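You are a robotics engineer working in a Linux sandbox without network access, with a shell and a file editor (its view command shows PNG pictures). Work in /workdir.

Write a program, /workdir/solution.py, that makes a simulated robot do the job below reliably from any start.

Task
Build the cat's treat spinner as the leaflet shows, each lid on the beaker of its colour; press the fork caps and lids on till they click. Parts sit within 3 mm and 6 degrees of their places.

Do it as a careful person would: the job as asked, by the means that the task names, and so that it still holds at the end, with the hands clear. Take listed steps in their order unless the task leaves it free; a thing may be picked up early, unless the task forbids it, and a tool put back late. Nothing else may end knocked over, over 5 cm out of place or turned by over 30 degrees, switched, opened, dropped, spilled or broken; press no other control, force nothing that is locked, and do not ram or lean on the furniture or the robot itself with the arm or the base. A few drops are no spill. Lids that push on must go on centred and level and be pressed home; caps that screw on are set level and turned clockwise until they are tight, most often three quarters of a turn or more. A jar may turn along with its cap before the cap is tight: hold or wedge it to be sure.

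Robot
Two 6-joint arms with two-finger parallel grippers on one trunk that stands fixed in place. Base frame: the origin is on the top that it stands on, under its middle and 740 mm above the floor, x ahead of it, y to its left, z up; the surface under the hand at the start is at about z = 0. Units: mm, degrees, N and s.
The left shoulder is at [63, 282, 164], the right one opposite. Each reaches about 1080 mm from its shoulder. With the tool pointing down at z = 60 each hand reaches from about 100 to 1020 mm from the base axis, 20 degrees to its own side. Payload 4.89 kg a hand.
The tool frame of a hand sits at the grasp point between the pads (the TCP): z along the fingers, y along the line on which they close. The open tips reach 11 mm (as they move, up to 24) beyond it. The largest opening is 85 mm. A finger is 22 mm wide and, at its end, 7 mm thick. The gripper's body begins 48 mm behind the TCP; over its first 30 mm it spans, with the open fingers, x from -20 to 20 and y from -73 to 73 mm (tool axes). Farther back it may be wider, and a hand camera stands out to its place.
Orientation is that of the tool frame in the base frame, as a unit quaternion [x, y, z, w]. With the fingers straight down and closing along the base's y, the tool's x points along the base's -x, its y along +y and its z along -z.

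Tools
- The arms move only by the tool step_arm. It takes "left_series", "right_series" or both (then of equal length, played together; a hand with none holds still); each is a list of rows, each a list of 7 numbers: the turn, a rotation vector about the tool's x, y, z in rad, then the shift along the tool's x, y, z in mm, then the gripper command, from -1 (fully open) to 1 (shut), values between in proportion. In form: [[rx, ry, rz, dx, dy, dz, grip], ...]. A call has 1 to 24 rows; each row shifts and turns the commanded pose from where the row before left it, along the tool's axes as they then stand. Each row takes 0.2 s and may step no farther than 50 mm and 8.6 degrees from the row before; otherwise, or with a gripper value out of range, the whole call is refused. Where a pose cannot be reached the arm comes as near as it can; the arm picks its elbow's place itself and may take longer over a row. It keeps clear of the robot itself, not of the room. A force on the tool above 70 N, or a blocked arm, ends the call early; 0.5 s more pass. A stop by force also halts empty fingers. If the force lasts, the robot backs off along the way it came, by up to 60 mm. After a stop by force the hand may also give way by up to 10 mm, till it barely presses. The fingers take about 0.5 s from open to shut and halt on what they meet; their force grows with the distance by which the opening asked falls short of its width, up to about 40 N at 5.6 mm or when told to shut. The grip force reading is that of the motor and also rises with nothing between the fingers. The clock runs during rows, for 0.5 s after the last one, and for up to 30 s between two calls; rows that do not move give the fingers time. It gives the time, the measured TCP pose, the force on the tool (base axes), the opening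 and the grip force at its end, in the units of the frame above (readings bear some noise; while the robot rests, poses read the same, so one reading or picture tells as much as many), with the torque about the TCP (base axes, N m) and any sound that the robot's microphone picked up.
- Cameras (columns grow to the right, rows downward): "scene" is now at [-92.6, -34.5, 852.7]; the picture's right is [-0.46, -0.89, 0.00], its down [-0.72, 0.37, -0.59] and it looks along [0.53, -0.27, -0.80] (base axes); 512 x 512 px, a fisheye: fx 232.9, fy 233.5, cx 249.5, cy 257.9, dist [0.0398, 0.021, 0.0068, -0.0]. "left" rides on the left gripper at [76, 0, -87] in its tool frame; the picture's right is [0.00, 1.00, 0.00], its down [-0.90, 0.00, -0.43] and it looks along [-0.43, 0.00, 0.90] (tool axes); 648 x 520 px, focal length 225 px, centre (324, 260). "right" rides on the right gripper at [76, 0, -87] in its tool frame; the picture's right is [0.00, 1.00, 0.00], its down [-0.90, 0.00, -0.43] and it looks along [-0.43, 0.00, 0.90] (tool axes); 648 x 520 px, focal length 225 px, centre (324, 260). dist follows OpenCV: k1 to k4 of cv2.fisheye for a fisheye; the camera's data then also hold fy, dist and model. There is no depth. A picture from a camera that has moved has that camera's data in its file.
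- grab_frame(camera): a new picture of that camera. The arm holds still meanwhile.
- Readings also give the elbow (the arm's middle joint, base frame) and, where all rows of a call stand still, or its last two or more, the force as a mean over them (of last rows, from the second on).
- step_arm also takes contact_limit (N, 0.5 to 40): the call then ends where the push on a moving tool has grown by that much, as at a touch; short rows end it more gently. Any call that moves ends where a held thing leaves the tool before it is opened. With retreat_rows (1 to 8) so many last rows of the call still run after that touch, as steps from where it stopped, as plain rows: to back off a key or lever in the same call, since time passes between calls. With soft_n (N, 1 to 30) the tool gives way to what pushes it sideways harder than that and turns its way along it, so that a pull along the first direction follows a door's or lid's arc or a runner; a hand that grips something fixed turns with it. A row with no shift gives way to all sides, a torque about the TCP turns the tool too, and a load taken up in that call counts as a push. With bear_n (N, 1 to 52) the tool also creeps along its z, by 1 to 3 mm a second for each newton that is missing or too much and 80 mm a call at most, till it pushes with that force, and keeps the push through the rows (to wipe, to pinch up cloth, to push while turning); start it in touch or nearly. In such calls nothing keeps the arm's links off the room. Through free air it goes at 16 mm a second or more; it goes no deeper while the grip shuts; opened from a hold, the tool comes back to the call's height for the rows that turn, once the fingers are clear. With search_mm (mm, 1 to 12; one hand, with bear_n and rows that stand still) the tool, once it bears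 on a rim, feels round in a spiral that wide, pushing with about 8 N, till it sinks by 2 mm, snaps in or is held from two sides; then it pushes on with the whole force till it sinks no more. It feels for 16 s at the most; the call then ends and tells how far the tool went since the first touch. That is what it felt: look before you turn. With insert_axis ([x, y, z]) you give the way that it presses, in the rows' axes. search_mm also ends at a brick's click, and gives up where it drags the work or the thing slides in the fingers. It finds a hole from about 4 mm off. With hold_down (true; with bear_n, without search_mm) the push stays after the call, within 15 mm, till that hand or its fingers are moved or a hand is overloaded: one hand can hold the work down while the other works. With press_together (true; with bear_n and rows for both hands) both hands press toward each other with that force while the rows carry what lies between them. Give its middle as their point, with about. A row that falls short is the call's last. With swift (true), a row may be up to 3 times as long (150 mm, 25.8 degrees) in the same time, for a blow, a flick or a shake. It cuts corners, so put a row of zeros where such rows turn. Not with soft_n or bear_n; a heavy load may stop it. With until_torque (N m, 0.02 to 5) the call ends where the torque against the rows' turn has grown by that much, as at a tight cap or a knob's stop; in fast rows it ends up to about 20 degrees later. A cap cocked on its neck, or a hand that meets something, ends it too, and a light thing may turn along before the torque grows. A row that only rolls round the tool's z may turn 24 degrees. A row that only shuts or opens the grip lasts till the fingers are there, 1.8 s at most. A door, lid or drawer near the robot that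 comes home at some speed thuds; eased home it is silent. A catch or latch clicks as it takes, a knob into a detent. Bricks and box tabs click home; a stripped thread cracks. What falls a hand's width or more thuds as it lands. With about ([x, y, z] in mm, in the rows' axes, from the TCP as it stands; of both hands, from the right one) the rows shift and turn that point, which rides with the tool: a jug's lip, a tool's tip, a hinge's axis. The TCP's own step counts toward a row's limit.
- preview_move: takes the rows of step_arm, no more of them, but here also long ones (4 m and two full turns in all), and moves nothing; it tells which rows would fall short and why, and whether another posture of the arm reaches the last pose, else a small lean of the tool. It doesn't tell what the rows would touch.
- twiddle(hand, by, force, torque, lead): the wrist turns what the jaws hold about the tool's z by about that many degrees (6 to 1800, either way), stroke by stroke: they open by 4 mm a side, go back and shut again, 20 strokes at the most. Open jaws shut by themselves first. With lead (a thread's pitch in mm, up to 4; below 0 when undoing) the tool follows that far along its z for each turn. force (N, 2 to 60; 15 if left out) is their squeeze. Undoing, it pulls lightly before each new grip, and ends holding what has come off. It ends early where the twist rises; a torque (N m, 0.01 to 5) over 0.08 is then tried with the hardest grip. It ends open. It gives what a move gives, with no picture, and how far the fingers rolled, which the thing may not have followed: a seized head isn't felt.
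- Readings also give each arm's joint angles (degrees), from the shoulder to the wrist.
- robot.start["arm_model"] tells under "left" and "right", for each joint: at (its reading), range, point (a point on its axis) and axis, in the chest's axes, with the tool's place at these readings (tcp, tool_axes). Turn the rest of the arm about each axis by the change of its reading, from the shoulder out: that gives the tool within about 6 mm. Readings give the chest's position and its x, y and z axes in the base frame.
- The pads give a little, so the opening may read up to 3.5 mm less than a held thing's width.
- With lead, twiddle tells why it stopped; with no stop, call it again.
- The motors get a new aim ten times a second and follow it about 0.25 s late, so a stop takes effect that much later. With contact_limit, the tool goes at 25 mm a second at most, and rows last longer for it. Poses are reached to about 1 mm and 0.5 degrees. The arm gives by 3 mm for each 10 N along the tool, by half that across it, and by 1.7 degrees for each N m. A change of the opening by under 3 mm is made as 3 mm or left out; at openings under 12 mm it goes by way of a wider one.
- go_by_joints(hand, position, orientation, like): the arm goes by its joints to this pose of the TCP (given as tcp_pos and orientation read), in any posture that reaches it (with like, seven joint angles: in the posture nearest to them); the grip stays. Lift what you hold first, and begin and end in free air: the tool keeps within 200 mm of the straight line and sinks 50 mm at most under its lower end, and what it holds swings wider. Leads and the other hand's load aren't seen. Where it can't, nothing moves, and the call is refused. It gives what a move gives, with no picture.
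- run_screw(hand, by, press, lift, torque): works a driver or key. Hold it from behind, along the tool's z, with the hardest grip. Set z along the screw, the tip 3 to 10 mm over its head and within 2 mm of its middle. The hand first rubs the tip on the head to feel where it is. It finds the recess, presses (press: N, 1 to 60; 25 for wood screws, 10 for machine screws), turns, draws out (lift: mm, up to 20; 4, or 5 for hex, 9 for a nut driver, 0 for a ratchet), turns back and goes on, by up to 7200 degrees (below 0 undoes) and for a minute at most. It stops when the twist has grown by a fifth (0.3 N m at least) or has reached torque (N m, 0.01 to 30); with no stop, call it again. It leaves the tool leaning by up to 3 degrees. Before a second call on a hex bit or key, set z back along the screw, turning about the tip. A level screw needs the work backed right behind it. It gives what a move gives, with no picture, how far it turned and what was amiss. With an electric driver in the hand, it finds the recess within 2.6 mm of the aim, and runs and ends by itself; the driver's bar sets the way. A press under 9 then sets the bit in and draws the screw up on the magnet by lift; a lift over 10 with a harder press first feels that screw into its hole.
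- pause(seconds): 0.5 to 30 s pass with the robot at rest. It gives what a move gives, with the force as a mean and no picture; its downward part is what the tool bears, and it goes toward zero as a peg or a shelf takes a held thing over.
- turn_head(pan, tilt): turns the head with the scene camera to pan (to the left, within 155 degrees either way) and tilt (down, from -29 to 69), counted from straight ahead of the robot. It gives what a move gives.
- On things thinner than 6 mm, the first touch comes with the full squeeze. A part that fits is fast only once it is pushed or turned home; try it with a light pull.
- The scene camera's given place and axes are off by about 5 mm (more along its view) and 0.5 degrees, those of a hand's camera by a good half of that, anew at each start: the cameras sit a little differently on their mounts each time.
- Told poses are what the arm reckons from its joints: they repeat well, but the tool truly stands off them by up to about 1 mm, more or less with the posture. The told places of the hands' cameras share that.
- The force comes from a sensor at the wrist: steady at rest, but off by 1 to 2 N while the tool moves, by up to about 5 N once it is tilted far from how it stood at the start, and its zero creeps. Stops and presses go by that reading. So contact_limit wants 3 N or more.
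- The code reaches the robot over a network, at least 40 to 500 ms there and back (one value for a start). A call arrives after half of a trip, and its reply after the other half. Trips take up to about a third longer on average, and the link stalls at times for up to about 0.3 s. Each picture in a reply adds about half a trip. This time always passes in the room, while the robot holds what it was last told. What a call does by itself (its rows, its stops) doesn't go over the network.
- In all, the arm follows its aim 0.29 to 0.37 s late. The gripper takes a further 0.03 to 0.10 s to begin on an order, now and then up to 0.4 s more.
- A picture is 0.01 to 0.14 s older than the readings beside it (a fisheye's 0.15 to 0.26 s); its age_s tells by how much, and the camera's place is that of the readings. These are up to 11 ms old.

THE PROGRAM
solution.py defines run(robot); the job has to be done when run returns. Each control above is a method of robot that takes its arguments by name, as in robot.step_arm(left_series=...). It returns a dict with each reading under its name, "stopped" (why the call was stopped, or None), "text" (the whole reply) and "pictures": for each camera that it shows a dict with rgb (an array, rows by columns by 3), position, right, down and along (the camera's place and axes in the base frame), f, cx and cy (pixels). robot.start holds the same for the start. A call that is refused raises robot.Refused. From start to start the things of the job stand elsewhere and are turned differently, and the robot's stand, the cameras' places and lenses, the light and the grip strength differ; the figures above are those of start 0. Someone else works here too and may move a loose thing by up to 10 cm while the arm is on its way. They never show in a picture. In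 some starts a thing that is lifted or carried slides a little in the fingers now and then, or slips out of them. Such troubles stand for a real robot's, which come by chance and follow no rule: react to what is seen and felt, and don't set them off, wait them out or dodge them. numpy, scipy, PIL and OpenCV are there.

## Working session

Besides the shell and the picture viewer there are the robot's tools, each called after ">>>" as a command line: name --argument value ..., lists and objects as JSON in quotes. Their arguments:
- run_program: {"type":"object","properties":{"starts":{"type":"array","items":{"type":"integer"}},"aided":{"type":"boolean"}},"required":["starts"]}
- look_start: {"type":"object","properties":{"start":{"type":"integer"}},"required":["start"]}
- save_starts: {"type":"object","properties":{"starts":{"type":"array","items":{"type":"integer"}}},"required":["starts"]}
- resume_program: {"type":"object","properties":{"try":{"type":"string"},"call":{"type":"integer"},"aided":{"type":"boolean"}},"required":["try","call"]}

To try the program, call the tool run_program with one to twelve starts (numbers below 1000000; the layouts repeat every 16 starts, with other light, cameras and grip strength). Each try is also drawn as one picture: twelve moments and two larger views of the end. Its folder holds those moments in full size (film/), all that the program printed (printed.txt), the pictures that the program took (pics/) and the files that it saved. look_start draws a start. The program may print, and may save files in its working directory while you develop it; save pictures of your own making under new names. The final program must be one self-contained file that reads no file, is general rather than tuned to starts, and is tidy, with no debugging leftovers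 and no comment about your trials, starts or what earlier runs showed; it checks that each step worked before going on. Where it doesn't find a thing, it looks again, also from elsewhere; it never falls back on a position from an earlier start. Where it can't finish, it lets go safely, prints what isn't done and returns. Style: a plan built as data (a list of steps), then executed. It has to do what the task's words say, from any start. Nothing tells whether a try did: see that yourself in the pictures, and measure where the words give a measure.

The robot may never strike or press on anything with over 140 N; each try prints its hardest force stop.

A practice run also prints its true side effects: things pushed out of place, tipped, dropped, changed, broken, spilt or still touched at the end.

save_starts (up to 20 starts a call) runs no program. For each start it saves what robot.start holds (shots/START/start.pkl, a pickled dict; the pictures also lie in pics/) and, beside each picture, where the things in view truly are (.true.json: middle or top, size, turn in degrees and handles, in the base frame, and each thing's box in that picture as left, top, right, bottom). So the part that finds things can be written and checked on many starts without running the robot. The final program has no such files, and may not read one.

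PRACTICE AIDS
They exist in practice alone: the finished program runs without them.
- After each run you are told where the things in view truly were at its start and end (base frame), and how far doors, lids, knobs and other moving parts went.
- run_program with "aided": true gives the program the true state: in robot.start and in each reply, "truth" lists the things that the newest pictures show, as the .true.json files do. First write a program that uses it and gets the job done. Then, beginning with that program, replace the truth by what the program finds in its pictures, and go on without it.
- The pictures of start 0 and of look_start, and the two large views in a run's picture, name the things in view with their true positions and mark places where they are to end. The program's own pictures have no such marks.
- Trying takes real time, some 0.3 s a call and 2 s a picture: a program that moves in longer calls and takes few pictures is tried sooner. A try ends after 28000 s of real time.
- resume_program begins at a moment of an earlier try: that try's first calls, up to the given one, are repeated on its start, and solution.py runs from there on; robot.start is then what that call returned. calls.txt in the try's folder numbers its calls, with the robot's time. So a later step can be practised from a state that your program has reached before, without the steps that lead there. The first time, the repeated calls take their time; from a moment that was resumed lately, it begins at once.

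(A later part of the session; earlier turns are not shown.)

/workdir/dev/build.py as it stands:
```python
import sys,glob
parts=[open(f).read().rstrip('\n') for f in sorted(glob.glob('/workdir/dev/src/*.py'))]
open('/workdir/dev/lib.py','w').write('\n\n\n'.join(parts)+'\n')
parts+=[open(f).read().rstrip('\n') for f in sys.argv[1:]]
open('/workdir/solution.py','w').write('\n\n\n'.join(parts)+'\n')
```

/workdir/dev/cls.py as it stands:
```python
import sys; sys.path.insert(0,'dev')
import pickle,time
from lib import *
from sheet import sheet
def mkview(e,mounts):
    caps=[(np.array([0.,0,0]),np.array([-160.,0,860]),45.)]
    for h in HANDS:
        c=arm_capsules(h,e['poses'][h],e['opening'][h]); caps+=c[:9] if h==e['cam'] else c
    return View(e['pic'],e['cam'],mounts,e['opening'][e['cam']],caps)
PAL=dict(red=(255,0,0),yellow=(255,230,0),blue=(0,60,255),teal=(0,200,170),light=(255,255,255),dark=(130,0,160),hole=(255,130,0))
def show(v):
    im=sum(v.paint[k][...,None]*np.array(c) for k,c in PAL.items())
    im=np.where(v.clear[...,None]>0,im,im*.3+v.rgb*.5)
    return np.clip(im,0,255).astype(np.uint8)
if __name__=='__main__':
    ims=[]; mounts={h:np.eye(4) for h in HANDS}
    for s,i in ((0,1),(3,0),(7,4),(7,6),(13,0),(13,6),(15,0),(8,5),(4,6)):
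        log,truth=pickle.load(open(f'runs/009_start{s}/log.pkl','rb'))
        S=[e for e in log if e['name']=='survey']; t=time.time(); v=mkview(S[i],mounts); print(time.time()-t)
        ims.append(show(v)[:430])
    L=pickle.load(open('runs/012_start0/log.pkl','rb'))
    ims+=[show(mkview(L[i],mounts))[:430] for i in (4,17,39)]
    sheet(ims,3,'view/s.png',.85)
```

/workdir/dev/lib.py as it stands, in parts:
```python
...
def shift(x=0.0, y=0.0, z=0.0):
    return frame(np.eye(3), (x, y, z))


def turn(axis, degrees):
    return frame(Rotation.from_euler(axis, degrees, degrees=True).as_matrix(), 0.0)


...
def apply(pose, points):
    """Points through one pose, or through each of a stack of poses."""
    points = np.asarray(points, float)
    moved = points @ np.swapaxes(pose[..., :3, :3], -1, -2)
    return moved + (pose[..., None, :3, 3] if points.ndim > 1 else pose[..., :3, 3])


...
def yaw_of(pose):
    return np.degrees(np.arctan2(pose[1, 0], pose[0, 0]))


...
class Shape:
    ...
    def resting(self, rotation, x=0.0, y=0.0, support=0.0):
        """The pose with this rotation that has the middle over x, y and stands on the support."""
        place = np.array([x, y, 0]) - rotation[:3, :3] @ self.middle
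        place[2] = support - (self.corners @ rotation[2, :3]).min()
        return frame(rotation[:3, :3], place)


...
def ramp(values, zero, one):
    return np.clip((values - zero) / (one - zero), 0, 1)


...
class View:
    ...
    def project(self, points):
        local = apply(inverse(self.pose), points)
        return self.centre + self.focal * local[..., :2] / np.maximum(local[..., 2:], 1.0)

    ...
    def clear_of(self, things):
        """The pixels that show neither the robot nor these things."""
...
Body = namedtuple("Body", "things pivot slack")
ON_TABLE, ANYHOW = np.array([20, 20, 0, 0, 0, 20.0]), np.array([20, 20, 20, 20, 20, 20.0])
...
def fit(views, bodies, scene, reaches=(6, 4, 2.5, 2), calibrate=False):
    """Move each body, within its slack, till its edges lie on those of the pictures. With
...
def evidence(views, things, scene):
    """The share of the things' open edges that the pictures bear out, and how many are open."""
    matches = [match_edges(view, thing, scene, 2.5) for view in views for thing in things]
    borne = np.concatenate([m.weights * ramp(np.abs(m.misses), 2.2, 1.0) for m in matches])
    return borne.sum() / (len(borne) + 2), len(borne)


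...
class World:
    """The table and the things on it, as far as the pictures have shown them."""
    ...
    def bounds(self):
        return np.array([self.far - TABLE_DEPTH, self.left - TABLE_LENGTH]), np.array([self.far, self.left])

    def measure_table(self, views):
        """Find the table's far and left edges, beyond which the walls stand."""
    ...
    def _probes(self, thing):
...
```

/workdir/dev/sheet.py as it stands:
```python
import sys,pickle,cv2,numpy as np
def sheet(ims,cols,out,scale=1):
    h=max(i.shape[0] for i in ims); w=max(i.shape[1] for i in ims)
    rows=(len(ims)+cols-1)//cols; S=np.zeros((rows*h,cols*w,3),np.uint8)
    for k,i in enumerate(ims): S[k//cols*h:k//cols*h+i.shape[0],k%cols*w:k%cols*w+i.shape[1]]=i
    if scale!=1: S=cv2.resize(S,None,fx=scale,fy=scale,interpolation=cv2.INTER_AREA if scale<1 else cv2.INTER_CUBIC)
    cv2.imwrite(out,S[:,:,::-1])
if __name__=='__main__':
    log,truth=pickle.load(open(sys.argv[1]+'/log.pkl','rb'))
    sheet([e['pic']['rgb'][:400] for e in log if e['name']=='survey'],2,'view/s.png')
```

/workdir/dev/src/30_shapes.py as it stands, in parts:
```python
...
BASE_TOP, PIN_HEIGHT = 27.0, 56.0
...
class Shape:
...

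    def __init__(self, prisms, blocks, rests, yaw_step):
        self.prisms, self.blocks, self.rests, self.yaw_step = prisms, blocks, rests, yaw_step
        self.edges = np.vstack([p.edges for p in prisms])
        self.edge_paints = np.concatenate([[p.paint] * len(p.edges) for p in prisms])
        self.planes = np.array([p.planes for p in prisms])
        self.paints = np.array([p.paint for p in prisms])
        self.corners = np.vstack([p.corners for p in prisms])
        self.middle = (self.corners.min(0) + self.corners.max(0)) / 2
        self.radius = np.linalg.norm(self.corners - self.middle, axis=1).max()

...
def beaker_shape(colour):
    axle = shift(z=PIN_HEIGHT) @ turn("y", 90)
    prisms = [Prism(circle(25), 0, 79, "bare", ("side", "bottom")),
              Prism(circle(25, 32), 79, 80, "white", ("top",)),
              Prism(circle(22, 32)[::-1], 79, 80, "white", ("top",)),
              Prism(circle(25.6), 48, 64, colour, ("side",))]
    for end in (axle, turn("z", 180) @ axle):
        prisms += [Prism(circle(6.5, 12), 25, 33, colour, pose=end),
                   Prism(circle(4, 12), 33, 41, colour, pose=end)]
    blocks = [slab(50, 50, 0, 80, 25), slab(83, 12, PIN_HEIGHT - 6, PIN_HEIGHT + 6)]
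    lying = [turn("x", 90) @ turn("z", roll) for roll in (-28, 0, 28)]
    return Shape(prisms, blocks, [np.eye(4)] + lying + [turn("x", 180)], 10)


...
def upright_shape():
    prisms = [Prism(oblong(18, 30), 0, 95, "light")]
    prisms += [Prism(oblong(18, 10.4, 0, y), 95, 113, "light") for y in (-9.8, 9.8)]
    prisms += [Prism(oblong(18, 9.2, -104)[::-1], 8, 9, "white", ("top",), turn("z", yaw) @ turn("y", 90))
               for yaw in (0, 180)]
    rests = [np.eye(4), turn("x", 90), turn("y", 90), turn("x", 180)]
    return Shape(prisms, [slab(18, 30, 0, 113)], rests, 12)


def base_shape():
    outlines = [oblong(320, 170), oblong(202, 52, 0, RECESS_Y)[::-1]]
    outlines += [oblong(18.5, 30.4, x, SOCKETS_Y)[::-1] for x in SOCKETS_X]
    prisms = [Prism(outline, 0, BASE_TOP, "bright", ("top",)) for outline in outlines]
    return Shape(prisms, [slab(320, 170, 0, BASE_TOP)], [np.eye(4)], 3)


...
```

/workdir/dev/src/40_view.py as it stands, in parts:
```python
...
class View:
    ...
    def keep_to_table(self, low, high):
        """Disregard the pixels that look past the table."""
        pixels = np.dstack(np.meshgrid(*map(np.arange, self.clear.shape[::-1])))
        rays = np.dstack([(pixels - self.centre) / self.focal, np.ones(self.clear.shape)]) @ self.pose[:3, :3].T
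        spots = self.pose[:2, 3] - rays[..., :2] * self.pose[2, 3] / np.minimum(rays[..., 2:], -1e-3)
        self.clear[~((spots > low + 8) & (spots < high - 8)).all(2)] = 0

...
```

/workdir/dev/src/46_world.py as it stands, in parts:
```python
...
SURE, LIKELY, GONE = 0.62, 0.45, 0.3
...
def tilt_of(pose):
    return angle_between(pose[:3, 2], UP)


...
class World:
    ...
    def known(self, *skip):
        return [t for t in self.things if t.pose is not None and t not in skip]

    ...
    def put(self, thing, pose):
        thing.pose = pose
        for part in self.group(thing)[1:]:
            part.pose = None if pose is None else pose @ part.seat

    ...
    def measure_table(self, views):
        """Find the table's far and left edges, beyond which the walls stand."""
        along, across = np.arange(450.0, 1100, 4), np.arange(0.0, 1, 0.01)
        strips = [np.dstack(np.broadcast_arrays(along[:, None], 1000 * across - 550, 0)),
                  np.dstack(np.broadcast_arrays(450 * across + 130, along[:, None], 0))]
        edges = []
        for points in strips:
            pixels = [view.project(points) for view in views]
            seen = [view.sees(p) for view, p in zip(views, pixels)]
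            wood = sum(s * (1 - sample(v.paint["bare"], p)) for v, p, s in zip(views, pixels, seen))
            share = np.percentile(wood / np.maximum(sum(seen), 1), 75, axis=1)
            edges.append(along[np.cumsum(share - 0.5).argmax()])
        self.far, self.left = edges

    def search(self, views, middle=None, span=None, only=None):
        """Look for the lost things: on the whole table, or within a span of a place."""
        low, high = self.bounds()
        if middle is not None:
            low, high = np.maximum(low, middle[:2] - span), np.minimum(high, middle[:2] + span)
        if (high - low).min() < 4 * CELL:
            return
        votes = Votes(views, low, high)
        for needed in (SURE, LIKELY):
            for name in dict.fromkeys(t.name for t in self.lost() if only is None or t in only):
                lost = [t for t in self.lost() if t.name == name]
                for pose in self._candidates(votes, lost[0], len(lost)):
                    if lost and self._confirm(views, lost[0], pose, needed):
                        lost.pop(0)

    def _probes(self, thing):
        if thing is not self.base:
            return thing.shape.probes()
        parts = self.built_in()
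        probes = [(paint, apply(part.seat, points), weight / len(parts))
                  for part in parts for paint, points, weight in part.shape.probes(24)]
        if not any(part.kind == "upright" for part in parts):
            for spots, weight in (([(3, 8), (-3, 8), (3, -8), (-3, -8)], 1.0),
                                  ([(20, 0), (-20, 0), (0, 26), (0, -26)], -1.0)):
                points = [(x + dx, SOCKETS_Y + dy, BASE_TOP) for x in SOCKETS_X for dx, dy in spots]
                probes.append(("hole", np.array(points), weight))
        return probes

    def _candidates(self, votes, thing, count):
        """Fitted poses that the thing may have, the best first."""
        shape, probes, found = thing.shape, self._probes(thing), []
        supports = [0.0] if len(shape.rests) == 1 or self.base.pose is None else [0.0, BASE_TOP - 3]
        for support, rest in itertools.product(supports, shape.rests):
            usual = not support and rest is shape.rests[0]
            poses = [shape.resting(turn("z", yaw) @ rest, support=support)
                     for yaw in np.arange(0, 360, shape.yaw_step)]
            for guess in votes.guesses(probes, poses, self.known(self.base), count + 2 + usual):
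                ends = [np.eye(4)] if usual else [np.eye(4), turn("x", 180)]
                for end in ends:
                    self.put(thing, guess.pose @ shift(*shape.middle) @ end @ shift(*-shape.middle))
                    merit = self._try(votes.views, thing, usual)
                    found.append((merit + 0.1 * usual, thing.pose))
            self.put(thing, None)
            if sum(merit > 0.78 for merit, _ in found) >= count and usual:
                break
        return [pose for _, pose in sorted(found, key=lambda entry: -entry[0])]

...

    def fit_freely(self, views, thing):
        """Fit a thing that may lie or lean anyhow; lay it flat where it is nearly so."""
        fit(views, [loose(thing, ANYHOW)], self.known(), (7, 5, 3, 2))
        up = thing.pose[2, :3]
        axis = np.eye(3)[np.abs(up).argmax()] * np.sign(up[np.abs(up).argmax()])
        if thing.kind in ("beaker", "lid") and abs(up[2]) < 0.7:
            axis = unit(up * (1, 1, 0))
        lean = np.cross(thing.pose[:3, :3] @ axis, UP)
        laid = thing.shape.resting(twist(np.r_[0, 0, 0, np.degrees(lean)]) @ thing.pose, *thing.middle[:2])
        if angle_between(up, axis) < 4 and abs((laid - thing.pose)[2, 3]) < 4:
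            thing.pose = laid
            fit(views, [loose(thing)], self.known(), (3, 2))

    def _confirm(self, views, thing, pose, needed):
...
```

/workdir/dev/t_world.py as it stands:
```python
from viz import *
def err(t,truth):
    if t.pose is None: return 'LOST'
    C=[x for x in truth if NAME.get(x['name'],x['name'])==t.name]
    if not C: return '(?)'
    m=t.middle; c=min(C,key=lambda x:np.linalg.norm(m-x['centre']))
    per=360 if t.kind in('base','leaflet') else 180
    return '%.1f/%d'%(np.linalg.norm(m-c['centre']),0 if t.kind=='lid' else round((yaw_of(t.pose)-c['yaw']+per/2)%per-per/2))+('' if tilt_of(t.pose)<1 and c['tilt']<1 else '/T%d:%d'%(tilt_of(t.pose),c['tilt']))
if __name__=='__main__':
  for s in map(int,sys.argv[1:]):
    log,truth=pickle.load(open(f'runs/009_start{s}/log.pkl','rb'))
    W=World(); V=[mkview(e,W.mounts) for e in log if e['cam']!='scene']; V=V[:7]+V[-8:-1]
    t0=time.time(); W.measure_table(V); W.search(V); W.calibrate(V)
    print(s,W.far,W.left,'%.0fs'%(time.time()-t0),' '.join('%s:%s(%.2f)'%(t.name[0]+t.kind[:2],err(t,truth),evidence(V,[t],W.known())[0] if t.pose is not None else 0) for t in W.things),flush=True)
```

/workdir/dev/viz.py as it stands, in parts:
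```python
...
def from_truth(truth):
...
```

```bash
cd /workdir; cat > dev/src/44_find.py <<'E'
# ---------------------------------------------------------------- searching the pictures

CELL, LAYER, LAYERS = 4.0, 8.0, 17
AGREEMENT = (0.35, 0.85)
Guess = namedtuple("Guess", "score pose")


class Votes:
    """How far the views agree that a paint fills each cell of a grid over part of the table."""

    def __init__(self, views, low, high):
        self.views, self.low = views, np.array(low[:2])
        axes = [np.arange(low[k], high[k], CELL) for k in (0, 1)] + [3 + LAYER * np.arange(LAYERS)]
        cells = np.stack(np.meshgrid(*axes, indexing="ij"), -1).transpose(2, 0, 1, 3)
        self.size = cells.shape[:3]
        self.pixels = [view.project(cells.reshape(-1, self.size[2], 3)).astype(np.float32)
                       for view in views]

    def grids(self, paints, hiding):
        """A grid for each paint, from the pixels that none of the hiding things covers."""
        sums = {paint: np.zeros(self.pixels[0].shape[:2], np.float32) for paint in paints}
        counts = 0.0
        for view, pixels in zip(self.views, self.pixels):
            clear = view.clear_of(hiding).astype(np.float32)
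            counts = counts + cv2.remap(clear, pixels, None, cv2.INTER_NEAREST)
            for paint in paints:
                sums[paint] += cv2.remap(view.paint[paint] * clear, pixels, None, cv2.INTER_LINEAR)
        trust = np.minimum(counts / min(len(self.views), 3), 1)
        return {paint: (trust * ramp(total / np.maximum(counts, 1), *AGREEMENT)).reshape(self.size)
                for paint, total in sums.items()}

    def guesses(self, grids, probes, poses):
        """The places where a thing may stand in one of these poses, the best first."""
        pad = int(max(np.abs(apply(np.array(poses), p)[..., :2]).max() for _, p, _ in probes) / CELL) + 2
        grids = {paint: np.pad(grid, ((0, 0), (pad, pad), (pad, pad))) for paint, grid in grids.items()}
        _, rows, columns = self.size
        best, which = np.zeros((rows, columns), np.float32), np.zeros((rows, columns), int)
        for index, pose in enumerate(poses):
            score = np.zeros_like(best)
            for paint, points, weight in probes:
                cells = np.round((apply(pose, points) - (0, 0, 3)) / (CELL, CELL, LAYER)).astype(int)
                cells = cells[cells[:, 2] < LAYERS] + (pad, pad, 0)
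                total = np.zeros_like(best)
                for (i, j, k), count in zip(*np.unique(np.maximum(cells, 0), axis=0, return_counts=True)):
                    total += grids[paint][k, i:i + rows, j:j + columns] * np.float32(count)
                score += total * np.float32(weight / max(len(cells), 1))
            which[score > best] = index
            best = np.maximum(best, score)
        peaks = np.argwhere((best == cv2.dilate(best, np.ones((9, 9)))) & (best > 0.1))
        return [Guess(best[peak], shift(*(self.low + CELL * np.array(peak))) @ poses[which[peak]])
                for peak in sorted(map(tuple, peaks), key=lambda peak: -best[peak])]
E
python3 dev/build.py; cat > dev/t_guess.py <<'E'
from viz import *
import lib
for s in map(int,sys.argv[1:]):
    log,truth=pickle.load(open(f'runs/009_start{s}/log.pkl','rb'))
    W=World(); V=[mkview(e,W.mounts) for e in log if e['cam']!='scene']; V=V[:7]+V[-8:-1]
    W.measure_table(V)
    for v in V: v.keep_to_table(*W.bounds())
    votes=Votes(V,*W.bounds()); out=[]
    T=from_truth(truth); hid=[]
    for name in dict.fromkeys(t.name for t in W.things):
        th=[t for t in W.things if t.name==name][0]; sh=th.shape; t=time.time(); pr=W._probes(th)
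        G=votes.guesses(votes.grids({p[0] for p in pr},hid),pr,[sh.resting(turn('z',y)) for y in np.arange(0,360 if name in('base','leaflet') else 180 if th.kind!='lid' else 1,sh.yaw_step)])
        C=[x for x in T if x.name==name]; o=[]
        for g in G[:len(C)+1]:
            th.pose=g.pose
            if not C: o.append('?%.2f'%g.score); continue
            c=min(C,key=lambda c:np.linalg.norm(c.middle-th.middle)); d=np.linalg.norm(c.middle-th.middle); per=360 if name in('base','leaflet') else 180
            o.append('%.2f'%g.score+('[%.0f/%.0f]'%(d,0 if th.kind=='lid' else (yaw_of(th.pose)-yaw_of(c.pose)+per/2)%per-per/2) if d<25 else 'x'))
        out.append(name[0]+th.kind[:2]+' '+' '.join(o)+' %.1fs'%(time.time()-t))
        if name!='base': hid+=C
    print(s,' | '.join(out),flush=True)
E
(python3 dev/t_guess.py 0 1 2 3 4 5 > /tmp/a.txt & python3 dev/t_guess.py 6 7 8 9 13 15 > /tmp/b.txt; wait); cat /tmp/a.txt /tmp/b.txt
```

```text
0 bba 0.98[4/2] 0.98x 0.5s | lle 0.50[6/-0] 0.32x 2.1s | ttr 0.68[4/0] 0.24x 0.5s | rli 0.81[1/0] 0.2s | yli 0.70[3/0] 0.10x 0.2s | bli 0.72[3/0] 0.14x 0.3s | rbe 0.29[5/-6] 0.27x 0.9s | ybe 0.34[3/-9] 0.27x 0.8s | bbe 0.34[1/-5] 0.20x 1.0s | uup 0.63[3/-9] 0.60[2/7] 0.59[3/-6] 0.54[2/0] 0.22x 0.5s | cca 0.44[4/8] 0.38[4/5] 0.33[5/-14] 0.24[5/-5] 0.4s
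1 bba 0.85[2/-1] 0.84x 0.4s | lle ?0.49 1.8s | ttr 0.65[1/0] 0.26x 0.4s | rli 0.77[2/0] 0.3s | yli 0.71[2/0] 0.3s | bli 0.50[3/0] 0.12x 0.3s | rbe 0.36[1/3] 0.30x 0.8s | ybe 0.36[1/9] 0.23x 1.0s | bbe 0.30[5/4] 0.17x 1.0s | uup 0.55[5/7] 0.46[1/2] 0.29x 0.4s | cca 0.49[4/7] 0.47[3/-11] 0.42[3/9] 0.38[4/-1] 0.11x 0.4s
2 bba 1.00[3/1] 1.00x 0.4s | lle 0.55[9/-2] 0.38x 2.0s | ttr 0.72[1/1] 0.22x 0.5s | rli 0.72[1/0] 0.12x 0.3s | yli 0.75[1/0] 0.3s | bli 0.81[1/0] 0.15x 0.3s | rbe 0.39[0/-1] 0.26x 0.9s | ybe 0.35[1/-1] 0.22x 1.0s | bbe 0.35[2/6] 0.18x 1.0s | uup 0.61[1/10] 0.60[4/1] 0.59[2/-1] 0.37[0/13] 0.23x 0.4s | cca 0.44[2/-1] 0.43[5/-1] 0.37[2/7] 0.32[9/71] 0.3s
3 bba 0.99x 0.97[2/1] 0.4s | lle 0.41[4/-1] 0.32x 1.9s | ttr 0.64[6/1] 0.22x 0.6s | rli 0.66[3/0] 0.3s | yli 0.76[2/0] 0.10x 0.3s | bli 0.64[1/0] 0.3s | rbe 0.38[3/8] 0.23x 1.0s | ybe 0.33[4/-3] 0.21x 0.9s | bbe 0.23[1/3] 0.17x 0.9s | uup 0.49[7/7] 0.49[6/62] 0.48[7/-8] 0.44[14/5] 0.22x 0.4s | cca 0.47[5/2] 0.41[6/7] 0.40[6/-6] 0.36[15/83] 0.3s
4 bba 0.95x 0.95[1/-1] 0.4s | lle 0.45[3/1] 0.31x 1.9s | ttr 0.49[5/2] 0.23x 0.6s | rli 0.72[2/0] 0.3s | yli 0.79[4/0] 0.2s | bli 0.63[1/0] 0.2s | rbe 0.35[3/-8] 0.27x 1.0s | ybe 0.32[2/-2] 0.27x 1.1s | bbe 0.36[3/10] 0.17x 0.9s | uup 0.57[4/-5] 0.54[1/-1] 0.53[6/29] 0.52[1/8] 0.4s | cca 0.60[3/-9] 0.29[3/-20] 0.22[11/-10] 0.21[2/-9] 0.12x 0.3s
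5 bba 0.74[3/-1] 0.74x 0.4s | lle 0.43[4/-1] 0.29x 1.9s | ttr 0.48[8/0] 0.22x 0.5s | rli 0.59[2/0] 0.2s | yli 0.58[3/0] 0.2s | bli 0.60[4/0] 0.2s | rbe 0.27[3/-3] 0.25x 0.9s | ybe 0.27[6/-9] 0.21x 0.9s | bbe 0.28[5/12] 0.20x 0.8s | uup 0.50[4/-1] 0.42[8/-3] 0.39[7/31] 0.35x 0.34[8/-5] 0.4s | cca 0.46[6/7] 0.41[1/-13] 0.35[4/-13] 0.31[10/51] 0.3s
6 bba 0.86[1/1] 0.86x 0.5s | lle 0.50[6/-0] 0.37x 1.9s | ttr 0.70[6/2] 0.50x 0.5s | rli 0.70[3/0] 0.2s | yli 0.76[1/0] 0.11x 0.3s | bli 0.67[5/0] 0.3s | rbe 0.39[3/6] 0.28x 1.0s | ybe 0.33[5/-7] 0.28x 0.9s | bbe 0.35[4/5] 0.18x 0.9s | uup 0.63[2/-8] 0.63[5/7] 0.59[4/7] 0.53[4/-11] 0.32x 0.5s | cca 0.52[7/-8] 0.48[3/3] 0.41[3/-7] 0.35[6/-15] 0.4s
7 bba 0.96[2/0] 0.96x 0.5s | lle ?0.43 1.8s | ttr 0.69[3/2] 0.23x 0.4s | rli 0.84[1/0] 0.2s | yli 0.57[4/0] 0.15x 0.3s | bli 0.71[4/0] 0.12x 0.3s | rbe 0.39[4/-4] 0.27x 0.8s | ybe 0.36[4/8] 0.23x 0.9s | bbe 0.31[3/15] 0.21x 0.9s | uup 0.63[3/-1] 0.59[1/-2] 0.52[4/-2] 0.48[2/-48] 0.29x 0.4s | cca 0.54[4/8] 0.53[3/-12] 0.44[4/8] 0.43[6/7] 0.17x 0.3s
8 bba 1.00[2/0] 1.00x 0.4s | lle 0.57[10/1] 0.42x 2.0s | ttr 0.69[6/-1] 0.22x 0.6s | rli 0.65[7/0] 0.3s | yli 0.69[4/0] 0.3s | bli 0.71[8/0] 0.18x 0.2s | rbe 0.41[4/-4] 0.28x 0.8s | ybe 0.37[4/4] 0.21x 0.9s | bbe 0.36[8/4] 0.20x 0.9s | uup 0.67[4/3] 0.53[5/-4] 0.53[7/-5] 0.41[11/-40] 0.18x 0.4s | cca 0.64[2/-10] 0.56[4/0] 0.52[6/-6] 0.48[4/1] 0.3s
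9 bba 1.00[2/1] 1.00x 0.4s | lle 0.43[4/-2] 0.28x 1.9s | ttr 0.71[3/-2] 0.23x 0.5s | rli 0.70[4/0] 0.3s | yli 0.80[1/0] 0.11x 0.3s | bli 0.69[7/0] 0.3s | rbe 0.36[2/3] 0.28x 1.0s | ybe 0.34[4/3] 0.25x 1.0s | bbe 0.35[1/-2] 0.19x 0.9s | uup 0.59[3/2] 0.54[3/-17] 0.51[3/1] 0.49[4/-7] 0.11x 0.4s | cca 0.54[3/-2] 0.46[4/-2] 0.38[1/-1] 0.30[7/10] 0.3s
13 bba 1.00[2/1] 1.00x 0.4s | lle ?0.43 1.7s | ttr 0.54[4/1] 0.20x 0.5s | rli 0.85[4/0] 0.3s | yli 0.83[2/0] 0.2s | bli 0.77[2/0] 0.3s | rbe 0.37[1/-3] 0.25x 0.9s | ybe 0.34[0/1] 0.24x 1.0s | bbe 0.33[4/-6] 0.18x 1.0s | uup 0.57[5/-9] 0.56[20/-9] 0.49[4/45] 0.47[12/-59] 0.46[6/19] 0.4s | cca 0.62[2/-1] 0.49[2/4] 0.43[3/13] 0.38[5/1] 0.10x 0.3s
15 bba 0.97x 0.94[3/-1] 0.4s | lle 0.59[7/-0] 0.41x 2.0s | ttr 0.62[6/-1] 0.22x 0.5s | rli 0.20[4/0] 0.2s | yli 0.74[9/0] 0.3s | bli 0.36[11/0] 0.10x 0.2s | rbe 0.32[5/9] 0.28x 0.9s | ybe 0.31[8/-1] 0.22x 0.9s | bbe 0.27[7/10] 0.19x 1.0s | uup 0.66[2/9] 0.60[8/-15] 0.53[6/-9] 0.53[8/-14] 0.13x 0.4s | cca 0.51[7/-6] 0.49[5/-9] 0.49[4/4] 0.40[3/6] 0.11x 0.3s
```

```bash
cd /workdir; python3 - <<'E'
p='dev/src/46_world.py'; s=open(p).read()
a=s.index('        votes = Votes(views, low, high)'); b=s.index('    def _probes(self')
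s=s[:a]+'''        votes = Votes(views, low, high)
        for needed, anyhow in ((SURE, False), (LIKELY, True)):
            for name in dict.fromkeys(t.name for t in self.lost() if only is None or t in only):
                lost = [t for t in self.lost() if t.name == name]
                for pose in self._candidates(votes, lost[0], len(lost), anyhow):
                    if lost and self._confirm(views, lost[0], pose, needed):
                        lost.pop(0)

'''+s[b:]
a=s.index('    def _candidates(self'); b=s.index('    def fit_freely(self')
s=s[:a]+'''    def _candidates(self, votes, thing, count, anyhow):
        """Fitted poses that the thing may have, the best first: standing on the table as usual,
        or resting anyhow on the table or the base."""
        shape, probes, guesses = thing.shape, self._probes(thing), []
        grids = votes.grids({paint for paint, _, _ in probes}, self.known(self.base))
        rests = shape.rests if anyhow else shape.rests[:1]
        supports = [0.0, BASE_TOP - 3] if len(rests) > 1 and self.base.pose is not None else [0.0]
        for support, rest in itertools.product(supports, rests):
            poses = [shape.resting(turn("z", yaw) @ rest, support=support) for yaw in shape.yaws]
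            guesses += votes.guesses(grids, probes, poses)[:count + 1]
        guesses.sort(key=lambda guess: -guess.score)
        found = [self._try(votes.views, thing, guess.pose) for guess in guesses[:(count + 1) * (1 + 2 * anyhow)]]
        self.put(thing, None)
        return [pose for _, pose in sorted(found, key=lambda entry: -entry[0])]

    def _try(self, views, thing, pose):
        """Fit the thing from a guessed pose, and turned from it; the best evidence and its pose."""
        usual = tilt_of(pose) < 1 and abs(pose[2, 3]) < 1
        spins = [0] if thing.shape.radius > 100 else [0, 45, -45, 90] if usual else [0, 180]
        best, mounts = (0.0, pose), dict(self.mounts)
        for spin in spins:
            middle = apply(best[1], thing.shape.middle)
            self.put(thing, shift(*middle) @ turn("z", spin) @ shift(*-middle) @ best[1])
            group, scene = self.group(thing), self.known()
            fit(views, [Body(group, shift(*middle), ON_TABLE)], scene, (8, 5, 3), calibrate=thing is self.base)
            if not usual and evidence(views, group, scene)[0] > 0.2:
                self.fit_freely(views, thing)
            merit = evidence(views, group, scene)[0] + 0.1 * usual
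            self.mounts.update(mounts)
            best = max(best, (merit, thing.pose), key=lambda entry: entry[0])
            if not 0.3 < best[0] < 0.85:
                break
        return best

'''+s[b:]
s=s.replace('''        self.far, self.left = edges
''','''        self.far, self.left = edges
        for view in views:
            view.keep_to_table(*self.bounds())
''')
open(p,'w').write(s)
p='dev/src/30_shapes.py'; s=open(p).read()
s=s.replace("rests, yaw_step):\n        self.prisms, self.blocks, self.rests, self.yaw_step = prisms, blocks, rests, yaw_step","rests, yaws):\n        self.prisms, self.blocks, self.rests, self.yaws = prisms, blocks, rests, yaws")
s=s.replace('[turn("x", 180)], 10)','[turn("x", 180)], range(0, 180, 10))')
s=s.replace('blocks, rests, yaw_step)\n','blocks, rests, range(0, 180, yaw_step))\n')
s=s.replace('rests, 12)','rests, range(0, 180, 12))').replace('[np.eye(4)], 3)','[np.eye(4)], range(0, 360, 3))')
open(p,'w').write(s)
E
python3 dev/build.py; (timeout 500 python3 dev/t_world.py 0 1 2 3 4 5 > /tmp/a.txt 2>&1 & timeout 500 python3 dev/t_world.py 6 7 8 9 13 15 > /tmp/b.txt 2>&1; wait); cat /tmp/a.txt /tmp/b.txt
```

```text
0 774.0 642.0 38s bba:0.6/0(0.97) lle:1.2/0(0.65) ttr:1.7/-1(0.85) rli:0.3/0(0.91) yli:0.0/0(0.83) bli:0.6/0(0.89) rbe:0.2/0(0.77) ybe:0.4/0(0.63) bbe:0.3/0(0.60) uup:0.6/0(0.81) uup:0.8/0(0.83) uup:0.6/0(0.79) uup:0.9/0(0.69) cca:0.9/-1(0.85) cca:1.2/0(0.80) cca:1.3/0(0.68) cca:0.6/1(0.85)
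1 774.0 646.0 30s bba:1.5/0(0.97) lle:(?)(0.85) ttr:2.6/0(0.85) rli:0.7/0(0.93) yli:1.6/0(0.83) bli:1.1/0(0.85) rbe:0.7/0(0.77) ybe:0.3/1(0.69) bbe:1.3/0(0.67) uup:0.7/-1(0.84) uup:1.1/0(0.82) uup:0.9/0/T79:80(0.84) uup:1.7/0/T90:90(0.70) cca:1.3/1(0.91) cca:1.0/0(0.90) cca:1.4/-1(0.86) cca:1.4/0(0.81)
2 778.0 646.0 21s bba:0.7/0(0.98) lle:2.0/0(0.86) ttr:1.7/0(0.90) rli:0.7/0(0.78) yli:0.3/0(0.87) bli:0.4/0(0.92) rbe:0.8/-1(0.83) ybe:0.7/0(0.66) bbe:0.7/0(0.75) uup:0.5/-1(0.89) uup:0.9/0(0.82) uup:0.7/0(0.77) uup:0.9/0(0.75) cca:0.7/0(0.90) cca:0.5/-1(0.86) cca:0.7/0(0.82) cca:0.8/0(0.81)
3 782.0 654.0 48s bba:0.8/0(0.97) lle:3.0/0(0.75) ttr:1.8/1(0.91) rli:1.6/0(0.83) yli:1.2/0(0.82) bli:1.6/0(0.68) rbe:0.9/0(0.75) ybe:1.7/0(0.59) bbe:0.7/-1(0.55) uup:0.8/1(0.75) uup:1.8/-1(0.60) uup:2.2/-1(0.56) uup:1.0/0(0.52) cca:1.3/1(0.90) cca:1.7/0(0.91) cca:2.3/1(0.87) cca:1.4/0(0.86)
4 774.0 742.0 19s bba:1.0/0(0.97) lle:3.6/-1(0.77) ttr:1.3/-1(0.86) rli:0.3/0(0.92) yli:0.3/0(0.91) bli:0.5/0(0.88) rbe:0.8/-1(0.70) ybe:0.3/-1(0.64) bbe:0.5/1(0.63) uup:1.3/-1(0.78) uup:0.7/0(0.78) uup:1.5/-1(0.75) uup:1.7/0(0.75) cca:1.1/0(0.91) cca:1.3/-1(0.76) cca:1.3/1(0.71) cca:1.3/0(0.65)
5 770.0 746.0 38s bba:1.1/0(0.95) lle:1.2/0(0.49) ttr:2.3/0(0.71) rli:0.2/0(0.85) yli:0.3/0(0.81) bli:0.8/0(0.85) rbe:0.8/0(0.66) ybe:0.6/-1(0.68) bbe:0.2/1(0.54) uup:1.4/0(0.75) uup:1.0/1(0.74) uup:1.2/-2(0.65) uup:1.0/0(0.54) cca:0.8/1(0.90) cca:1.2/-2(0.82) cca:1.0/0(0.82) cca:1.5/-1(0.82)
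6 778.0 642.0 22s bba:1.1/1(0.96) lle:2.8/0(0.81) ttr:2.2/0(0.80) rli:1.6/0(0.86) yli:1.1/0(0.84) bli:1.0/0(0.78) rbe:1.1/0(0.74) ybe:1.0/0(0.63) bbe:1.5/0(0.66) uup:1.1/0(0.85) uup:0.5/-1(0.84) uup:0.9/1(0.83) uup:1.1/-1(0.70) cca:0.8/0(0.84) cca:0.6/1(0.83) cca:1.1/1(0.82) cca:0.6/0(0.84)
7 778.0 602.0 25s bba:0.8/0(0.99) lle:(?)(0.91) ttr:1.3/0(0.85) rli:0.7/0(0.88) yli:0.6/0(0.79) bli:0.7/0(0.95) rbe:0.6/0(0.76) ybe:0.3/0(0.63) bbe:1.2/0(0.72) uup:0.7/1(0.71) uup:1.1/0(0.68) uup:1.4/0(0.63) uup:1.2/0(0.60) cca:0.6/0(0.84) cca:1.1/0(0.81) cca:1.1/0(0.75) cca:0.9/0(0.65)
8 782.0 550.0 24s bba:1.3/0(0.96) lle:3.2/0(0.86) ttr:1.8/-1(0.89) rli:0.6/0(0.85) yli:1.5/0(0.83) bli:2.3/0(0.86) rbe:1.6/0(0.76) ybe:0.9/0(0.68) bbe:1.8/1(0.75) uup:1.6/0(0.87) uup:1.5/-1(0.65) uup:1.8/1(0.66) uup:1.9/-1(0.56) cca:1.2/0(0.92) cca:1.6/0(0.91) cca:1.9/-1(0.90) cca:1.7/0(0.83)
9 778.0 594.0 20s bba:0.6/0(0.96) lle:1.6/-1(0.83) ttr:2.0/0(0.90) rli:0.7/0(0.87) yli:0.3/0(0.90) bli:1.0/0(0.84) rbe:0.5/0(0.78) ybe:0.9/0(0.73) bbe:0.7/0(0.67) uup:1.0/0(0.87) uup:0.9/0(0.83) uup:1.0/0(0.79) uup:0.6/0(0.81) cca:0.7/0(0.97) cca:1.0/0(0.86) cca:0.9/-1(0.79) cca:0.8/0(0.75)
13 778.0 750.0 44s bba:0.7/0(0.95) lle:(?)(0.73) ttr:1.6/-1(0.89) rli:0.5/0(0.90) yli:0.4/0(0.73) bli:0.7/0(0.85) rbe:0.6/0(0.75) ybe:1.3/0(0.59) bbe:0.9/0(0.61) uup:0.9/-1(0.80) uup:1.2/1(0.80) uup:1.1/-1(0.57) uup:0.6/-1(0.53) cca:1.2/-1(0.91) cca:1.4/0(0.90) cca:1.1/0(0.86) cca:1.0/-1(0.86)
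15 630.0 486.0 36s bba:1.3/-1(0.95) lle:1.2/0(0.67) ttr:2.0/0(0.91) rli:1.5/0(0.52) yli:2.1/0(0.69) bli:15.5/0/T11:0(0.69) rbe:2.3/0(0.69) ybe:1.5/-1(0.67) bbe:2.6/-1(0.56) uup:1.3/0(0.84) uup:0.9/1(0.80) uup:1.2/-1(0.75) uup:1.4/0(0.63) cca:1.1/0(0.91) cca:2.2/-1(0.89) cca:1.5/1(0.87) cca:1.1/0(0.80)
```

```bash
cd /workdir
cat dev/t_close.py; sed -n 1,200p dev/x_mech.py; ls runs | tail -20
```

```text
from viz import *
mounts=dict(left=twist(np.array([3.6,-.54,-1.88,.11,-.01,.02])),right=twist(np.array([2.27,1.68,-3.6,-.09,.23,-.06])))
L=pickle.load(open('runs/011_start0/log.pkl','rb'))+pickle.load(open('runs/012_start0/log.pkl','rb'))
KN=dict(t='trough',u='upright',c='cap'); CN=dict(r='red',y='yellow',b='blue')
def world(e):
    things=make_things(); out={}
    for n,P in e['parts'].items():
        nm=KN[n[0]] if n[0] in KN else CN[n[0]]+(' beaker' if n[1]=='b' else ' lid')
        t=[x for x in things if x.name==nm and x.pose is None][0]; t.pose=P.copy(); out[n]=t
        if nm=='cap' and P[2,3]>50: t.pose[2,3]=116.5
        if n[1]=='l' and P[2,3]>50: t.pose[2,3]=123
        if n[1]=='b' and P[2,3]>20: t.pose[2,3]=51
    things[0].pose=flat(290.7,-66.3,-88.7); things[1].pose=flat(644,-100,-90); out['base']=things[0]; out['leaflet']=things[1]
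    return out
if __name__=='__main__':
    ims=[]
    for i,e in enumerate(L):
        if e['name'].startswith('pre') and e['name'][4:] in ('trough','u0','rb','yb','bb','c0','rl'):
            v=mkview(e,mounts); W=world(e); t=W[e['name'][4:]]; p=t.pose.copy(); S=list(W.values())
            d=fit([v],[loose(t)],S); print(e['name'],(t.pose-p)[:2,3],round(yaw_of(t.pose)-yaw_of(p),1),evidence([v],[t],S),d[0,[0,1,5]])
            ims.append(around(v,t,S,150 if 'tr' in e['name'] else 50 if 'c0' not in e['name'] else 35))
    sheet(ims,4,'view/s.png')
import pickle,time
B=flat(290.7,-66.3,-88.7)
KIND=dict(trough=((100,25,11),0,50,11),upright=((9,15,56.5),0,30,90),beaker=((41.5,25,40),10,50,60),cap=((12,18.5,8.5),0,37,4),lid=((28.5,28.5,8),28.5,57,4))
PARTS=dict(trough=('trough',119,198,-25),u0=('upright',418,67,41),u1=('upright',138,38,168),u2=('upright',288,281,-159),u3=('upright',412,353,-90),
 rb=('beaker',479,-146,-104),yb=('beaker',410,-460,-51),bb=('beaker',345,-327,-115),c0=('cap',448,203,-128),c1=('cap',354,194,160),c2=('cap',645,190,-85),c3=('cap',313,334,164),
 rl=('lid',440,-269,0),bl=('lid',219,-389,0),yl=('lid',149,-287,0))
class X:
    def __init__(s,robot,done={}):
        s.robot=robot; s.rig=Rig(robot); s.log=[]
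        s.pose={n:flat(*p[1:]) for n,p in PARTS.items()}; s.pose.update(done); s.held={}
        for h in HANDS: s.rig.opening[h]=85 if s.rig.width(h)>80 else s.rig.width(h)
    def blocks(s,skip=None):
        out=[Block(flat(644,-100,-90,0)@shift(0,-96,0)@turn('x',-27)@shift(0,5,150),np.array([210,6,150.]),0),Block(flat(644,-100,-90,132)@shift(0,50,0),np.array([210,50,133.]),0),Block(B@shift(z=13.5),np.array([160,85,13.5]),0)]
        for n,T in s.pose.items():
            if n!=skip and n not in s.held.values():
                half,r=KIND[PARTS[n][0]][:2]; out.append(Block(T@shift(z=half[2]),np.array(half,float),r))
        return out
    def space(s,h,skip=None,opening=None):
        caps=MAST+[(a,b,r+ARM_MARGIN) for a,b,r in arm_capsules(OTHER[h],s.rig.pose(OTHER[h]),85)]
        load=None
        if h in s.held:
            half=np.array(KIND[PARTS[s.held[h]][0]][0]); pts=np.array(list(itertools.product(*[np.linspace(-a,a,int(a/12)+2) for a in half])))+[0,0,half[2]]
            load=np.c_[apply(inverse(s.grasp),pts),np.ones(len(pts))]
        return Space(h,opening or max(s.rig.width(h),1),s.blocks(skip),caps,load)
    def go(s,h,T):
        way=s.space(h).route(s.rig.asked[h],T)
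        if way is None: raise Trouble('no way %s %s'%(h,T[:3,3]))
        if not s.rig.follow(h,way): raise Trouble('fail '+s.rig.reply['text'][:300])
    def shot(s,c,name):
        r=s.robot.grab_frame(camera=c)
        s.log.append(dict(cam=c,name=name,pic=r['pictures'][c],poses={h:s.rig.pose(h) for h in HANDS},opening={h:s.rig.width(h) for h in HANDS},truth=r.get('truth'),held={h:(n,s.grasp) for h,n in s.held.items()},parts=dict(s.pose)))
    def park(s,h): s.go(h,tool_pose(420,-340*MIRROR[h][1],400))
    def settle(s,h,T):
        s.rig.follow(h,[T])
        for _ in range(2):
            E=T@inverse(s.rig.pose(h)); d=T[:3,3]-s.rig.pose(h)[:3,3]
            if np.abs(d).max()<.35: break
            s.rig.follow(h,[shift(*d)@s.rig.asked[h]])
    def pick(s,h,n,target):
        half,r,w,tip=KIND[PARTS[n][0]]; best=None
        yaws=range(0,360,15) if PARTS[n][0]=='lid' else (0,180)
        sp=s.space(h,n,min(85,w+22))
        for y in yaws:
            G=tool_pose(45 if n=='trough' else 0,0,tip+tip_reach(w),y)
            for f in (0,180):
                tg=target@turn('z',f-(y if PARTS[n][0]=='lid' else 0))
                sc=min(sp.room([shift(z=k)@s.pose[n]@G for k in (0,40,100)]).min(),3)+min(sp.clearance(joints_for(h,[shift(z=k)@tg@G for k in (0,60)]))[0].min(),10)-abs(joints_for(h,[s.pose[n]@G,tg@G])[:,5]).sum()*.3
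                if best is None or sc>best[0]: best=sc,G,tg
        sc,G,tg=best; T=s.pose[n]@G
        s.go(h,shift(z=110)@T); s.shot(h,'pre '+n); s.rig.grip(h,min(85,w+22)); s.rig.follow(h,[shift(z=45)@T]); s.shot(h,'pre '+n)
        s.settle(h,shift(z=8)@T); s.rig.follow(h,[T],pace=8,contact_limit=10)
        wd=s.rig.grip(h,0); s.held[h]=n; s.grasp=G
        s.rig.follow(h,[shift(z=15)@T],pace=10); s.rig.follow(h,[shift(z=125)@T]); s.shot(h,'held '+n)
        print('pick',n,'score',round(sc,1),'width',wd,s.rig.width(h),s.rig.reply[h+'_grasp_force'])
        return tg
    def tell(s,h,what):
        P=inverse(B)@s.rig.pose(h)@inverse(s.grasp); r=s.rig.reply
        snd=[l for l in r['text'].split('\n') if 'sound' in l.lower() or 'click' in l.lower()]
        print('  ',what,P[:3,3].round(1),'F',r[h+'_force'],'w',r[h+'_grip_width'],str(r['stopped'])[:70],snd)
    def lower(s,h,tg,above,deep=4):
        T=tg@s.grasp
        s.go(h,shift(z=above+60)@T); s.shot(h,'over'); s.settle(h,shift(z=above)@T); s.shot(h,'at')
        s.rig.follow(h,[shift(z=-deep)@T],pace=4,contact_limit=6); s.tell(h,'lower'); return (inverse(tg)@s.rig.pose(h)@inverse(s.grasp))[2,3]
    def press(s,h,f,**o):
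        s.rig.step(h,[s.rig.asked[h]]*o.pop('n',6),bear_n=f,**o); s.tell(h,'press %d'%f)
    def release(s,h,tg):
        n=s.held.pop(h); s.pose[n]=tg
        s.rig.asked[h]=s.rig.pose(h); s.rig.grip(h,min(85,KIND[PARTS[n][0]][2]+16)); T=s.rig.asked[h]
        s.rig.follow(h,[shift(z=50)@T],pace=20); s.shot(h,'after '+n);s.rig.follow(h,[shift(z=110)@T]); s.rig.grip(h,85); s.shot(h,'after '+n)
    def save(s): pickle.dump(s.log,open('log.pkl','wb'))
SX=[-129.15,-43.05,43.05,129.15]
005_start0
006_start0
007_start0
008_start0
009_start0
009_start1
009_start13
009_start15
009_start2
009_start3
009_start4
009_start5
009_start6
009_start7
009_start8
009_start9
010_start0
011_start0
012_start0
013_start0
```

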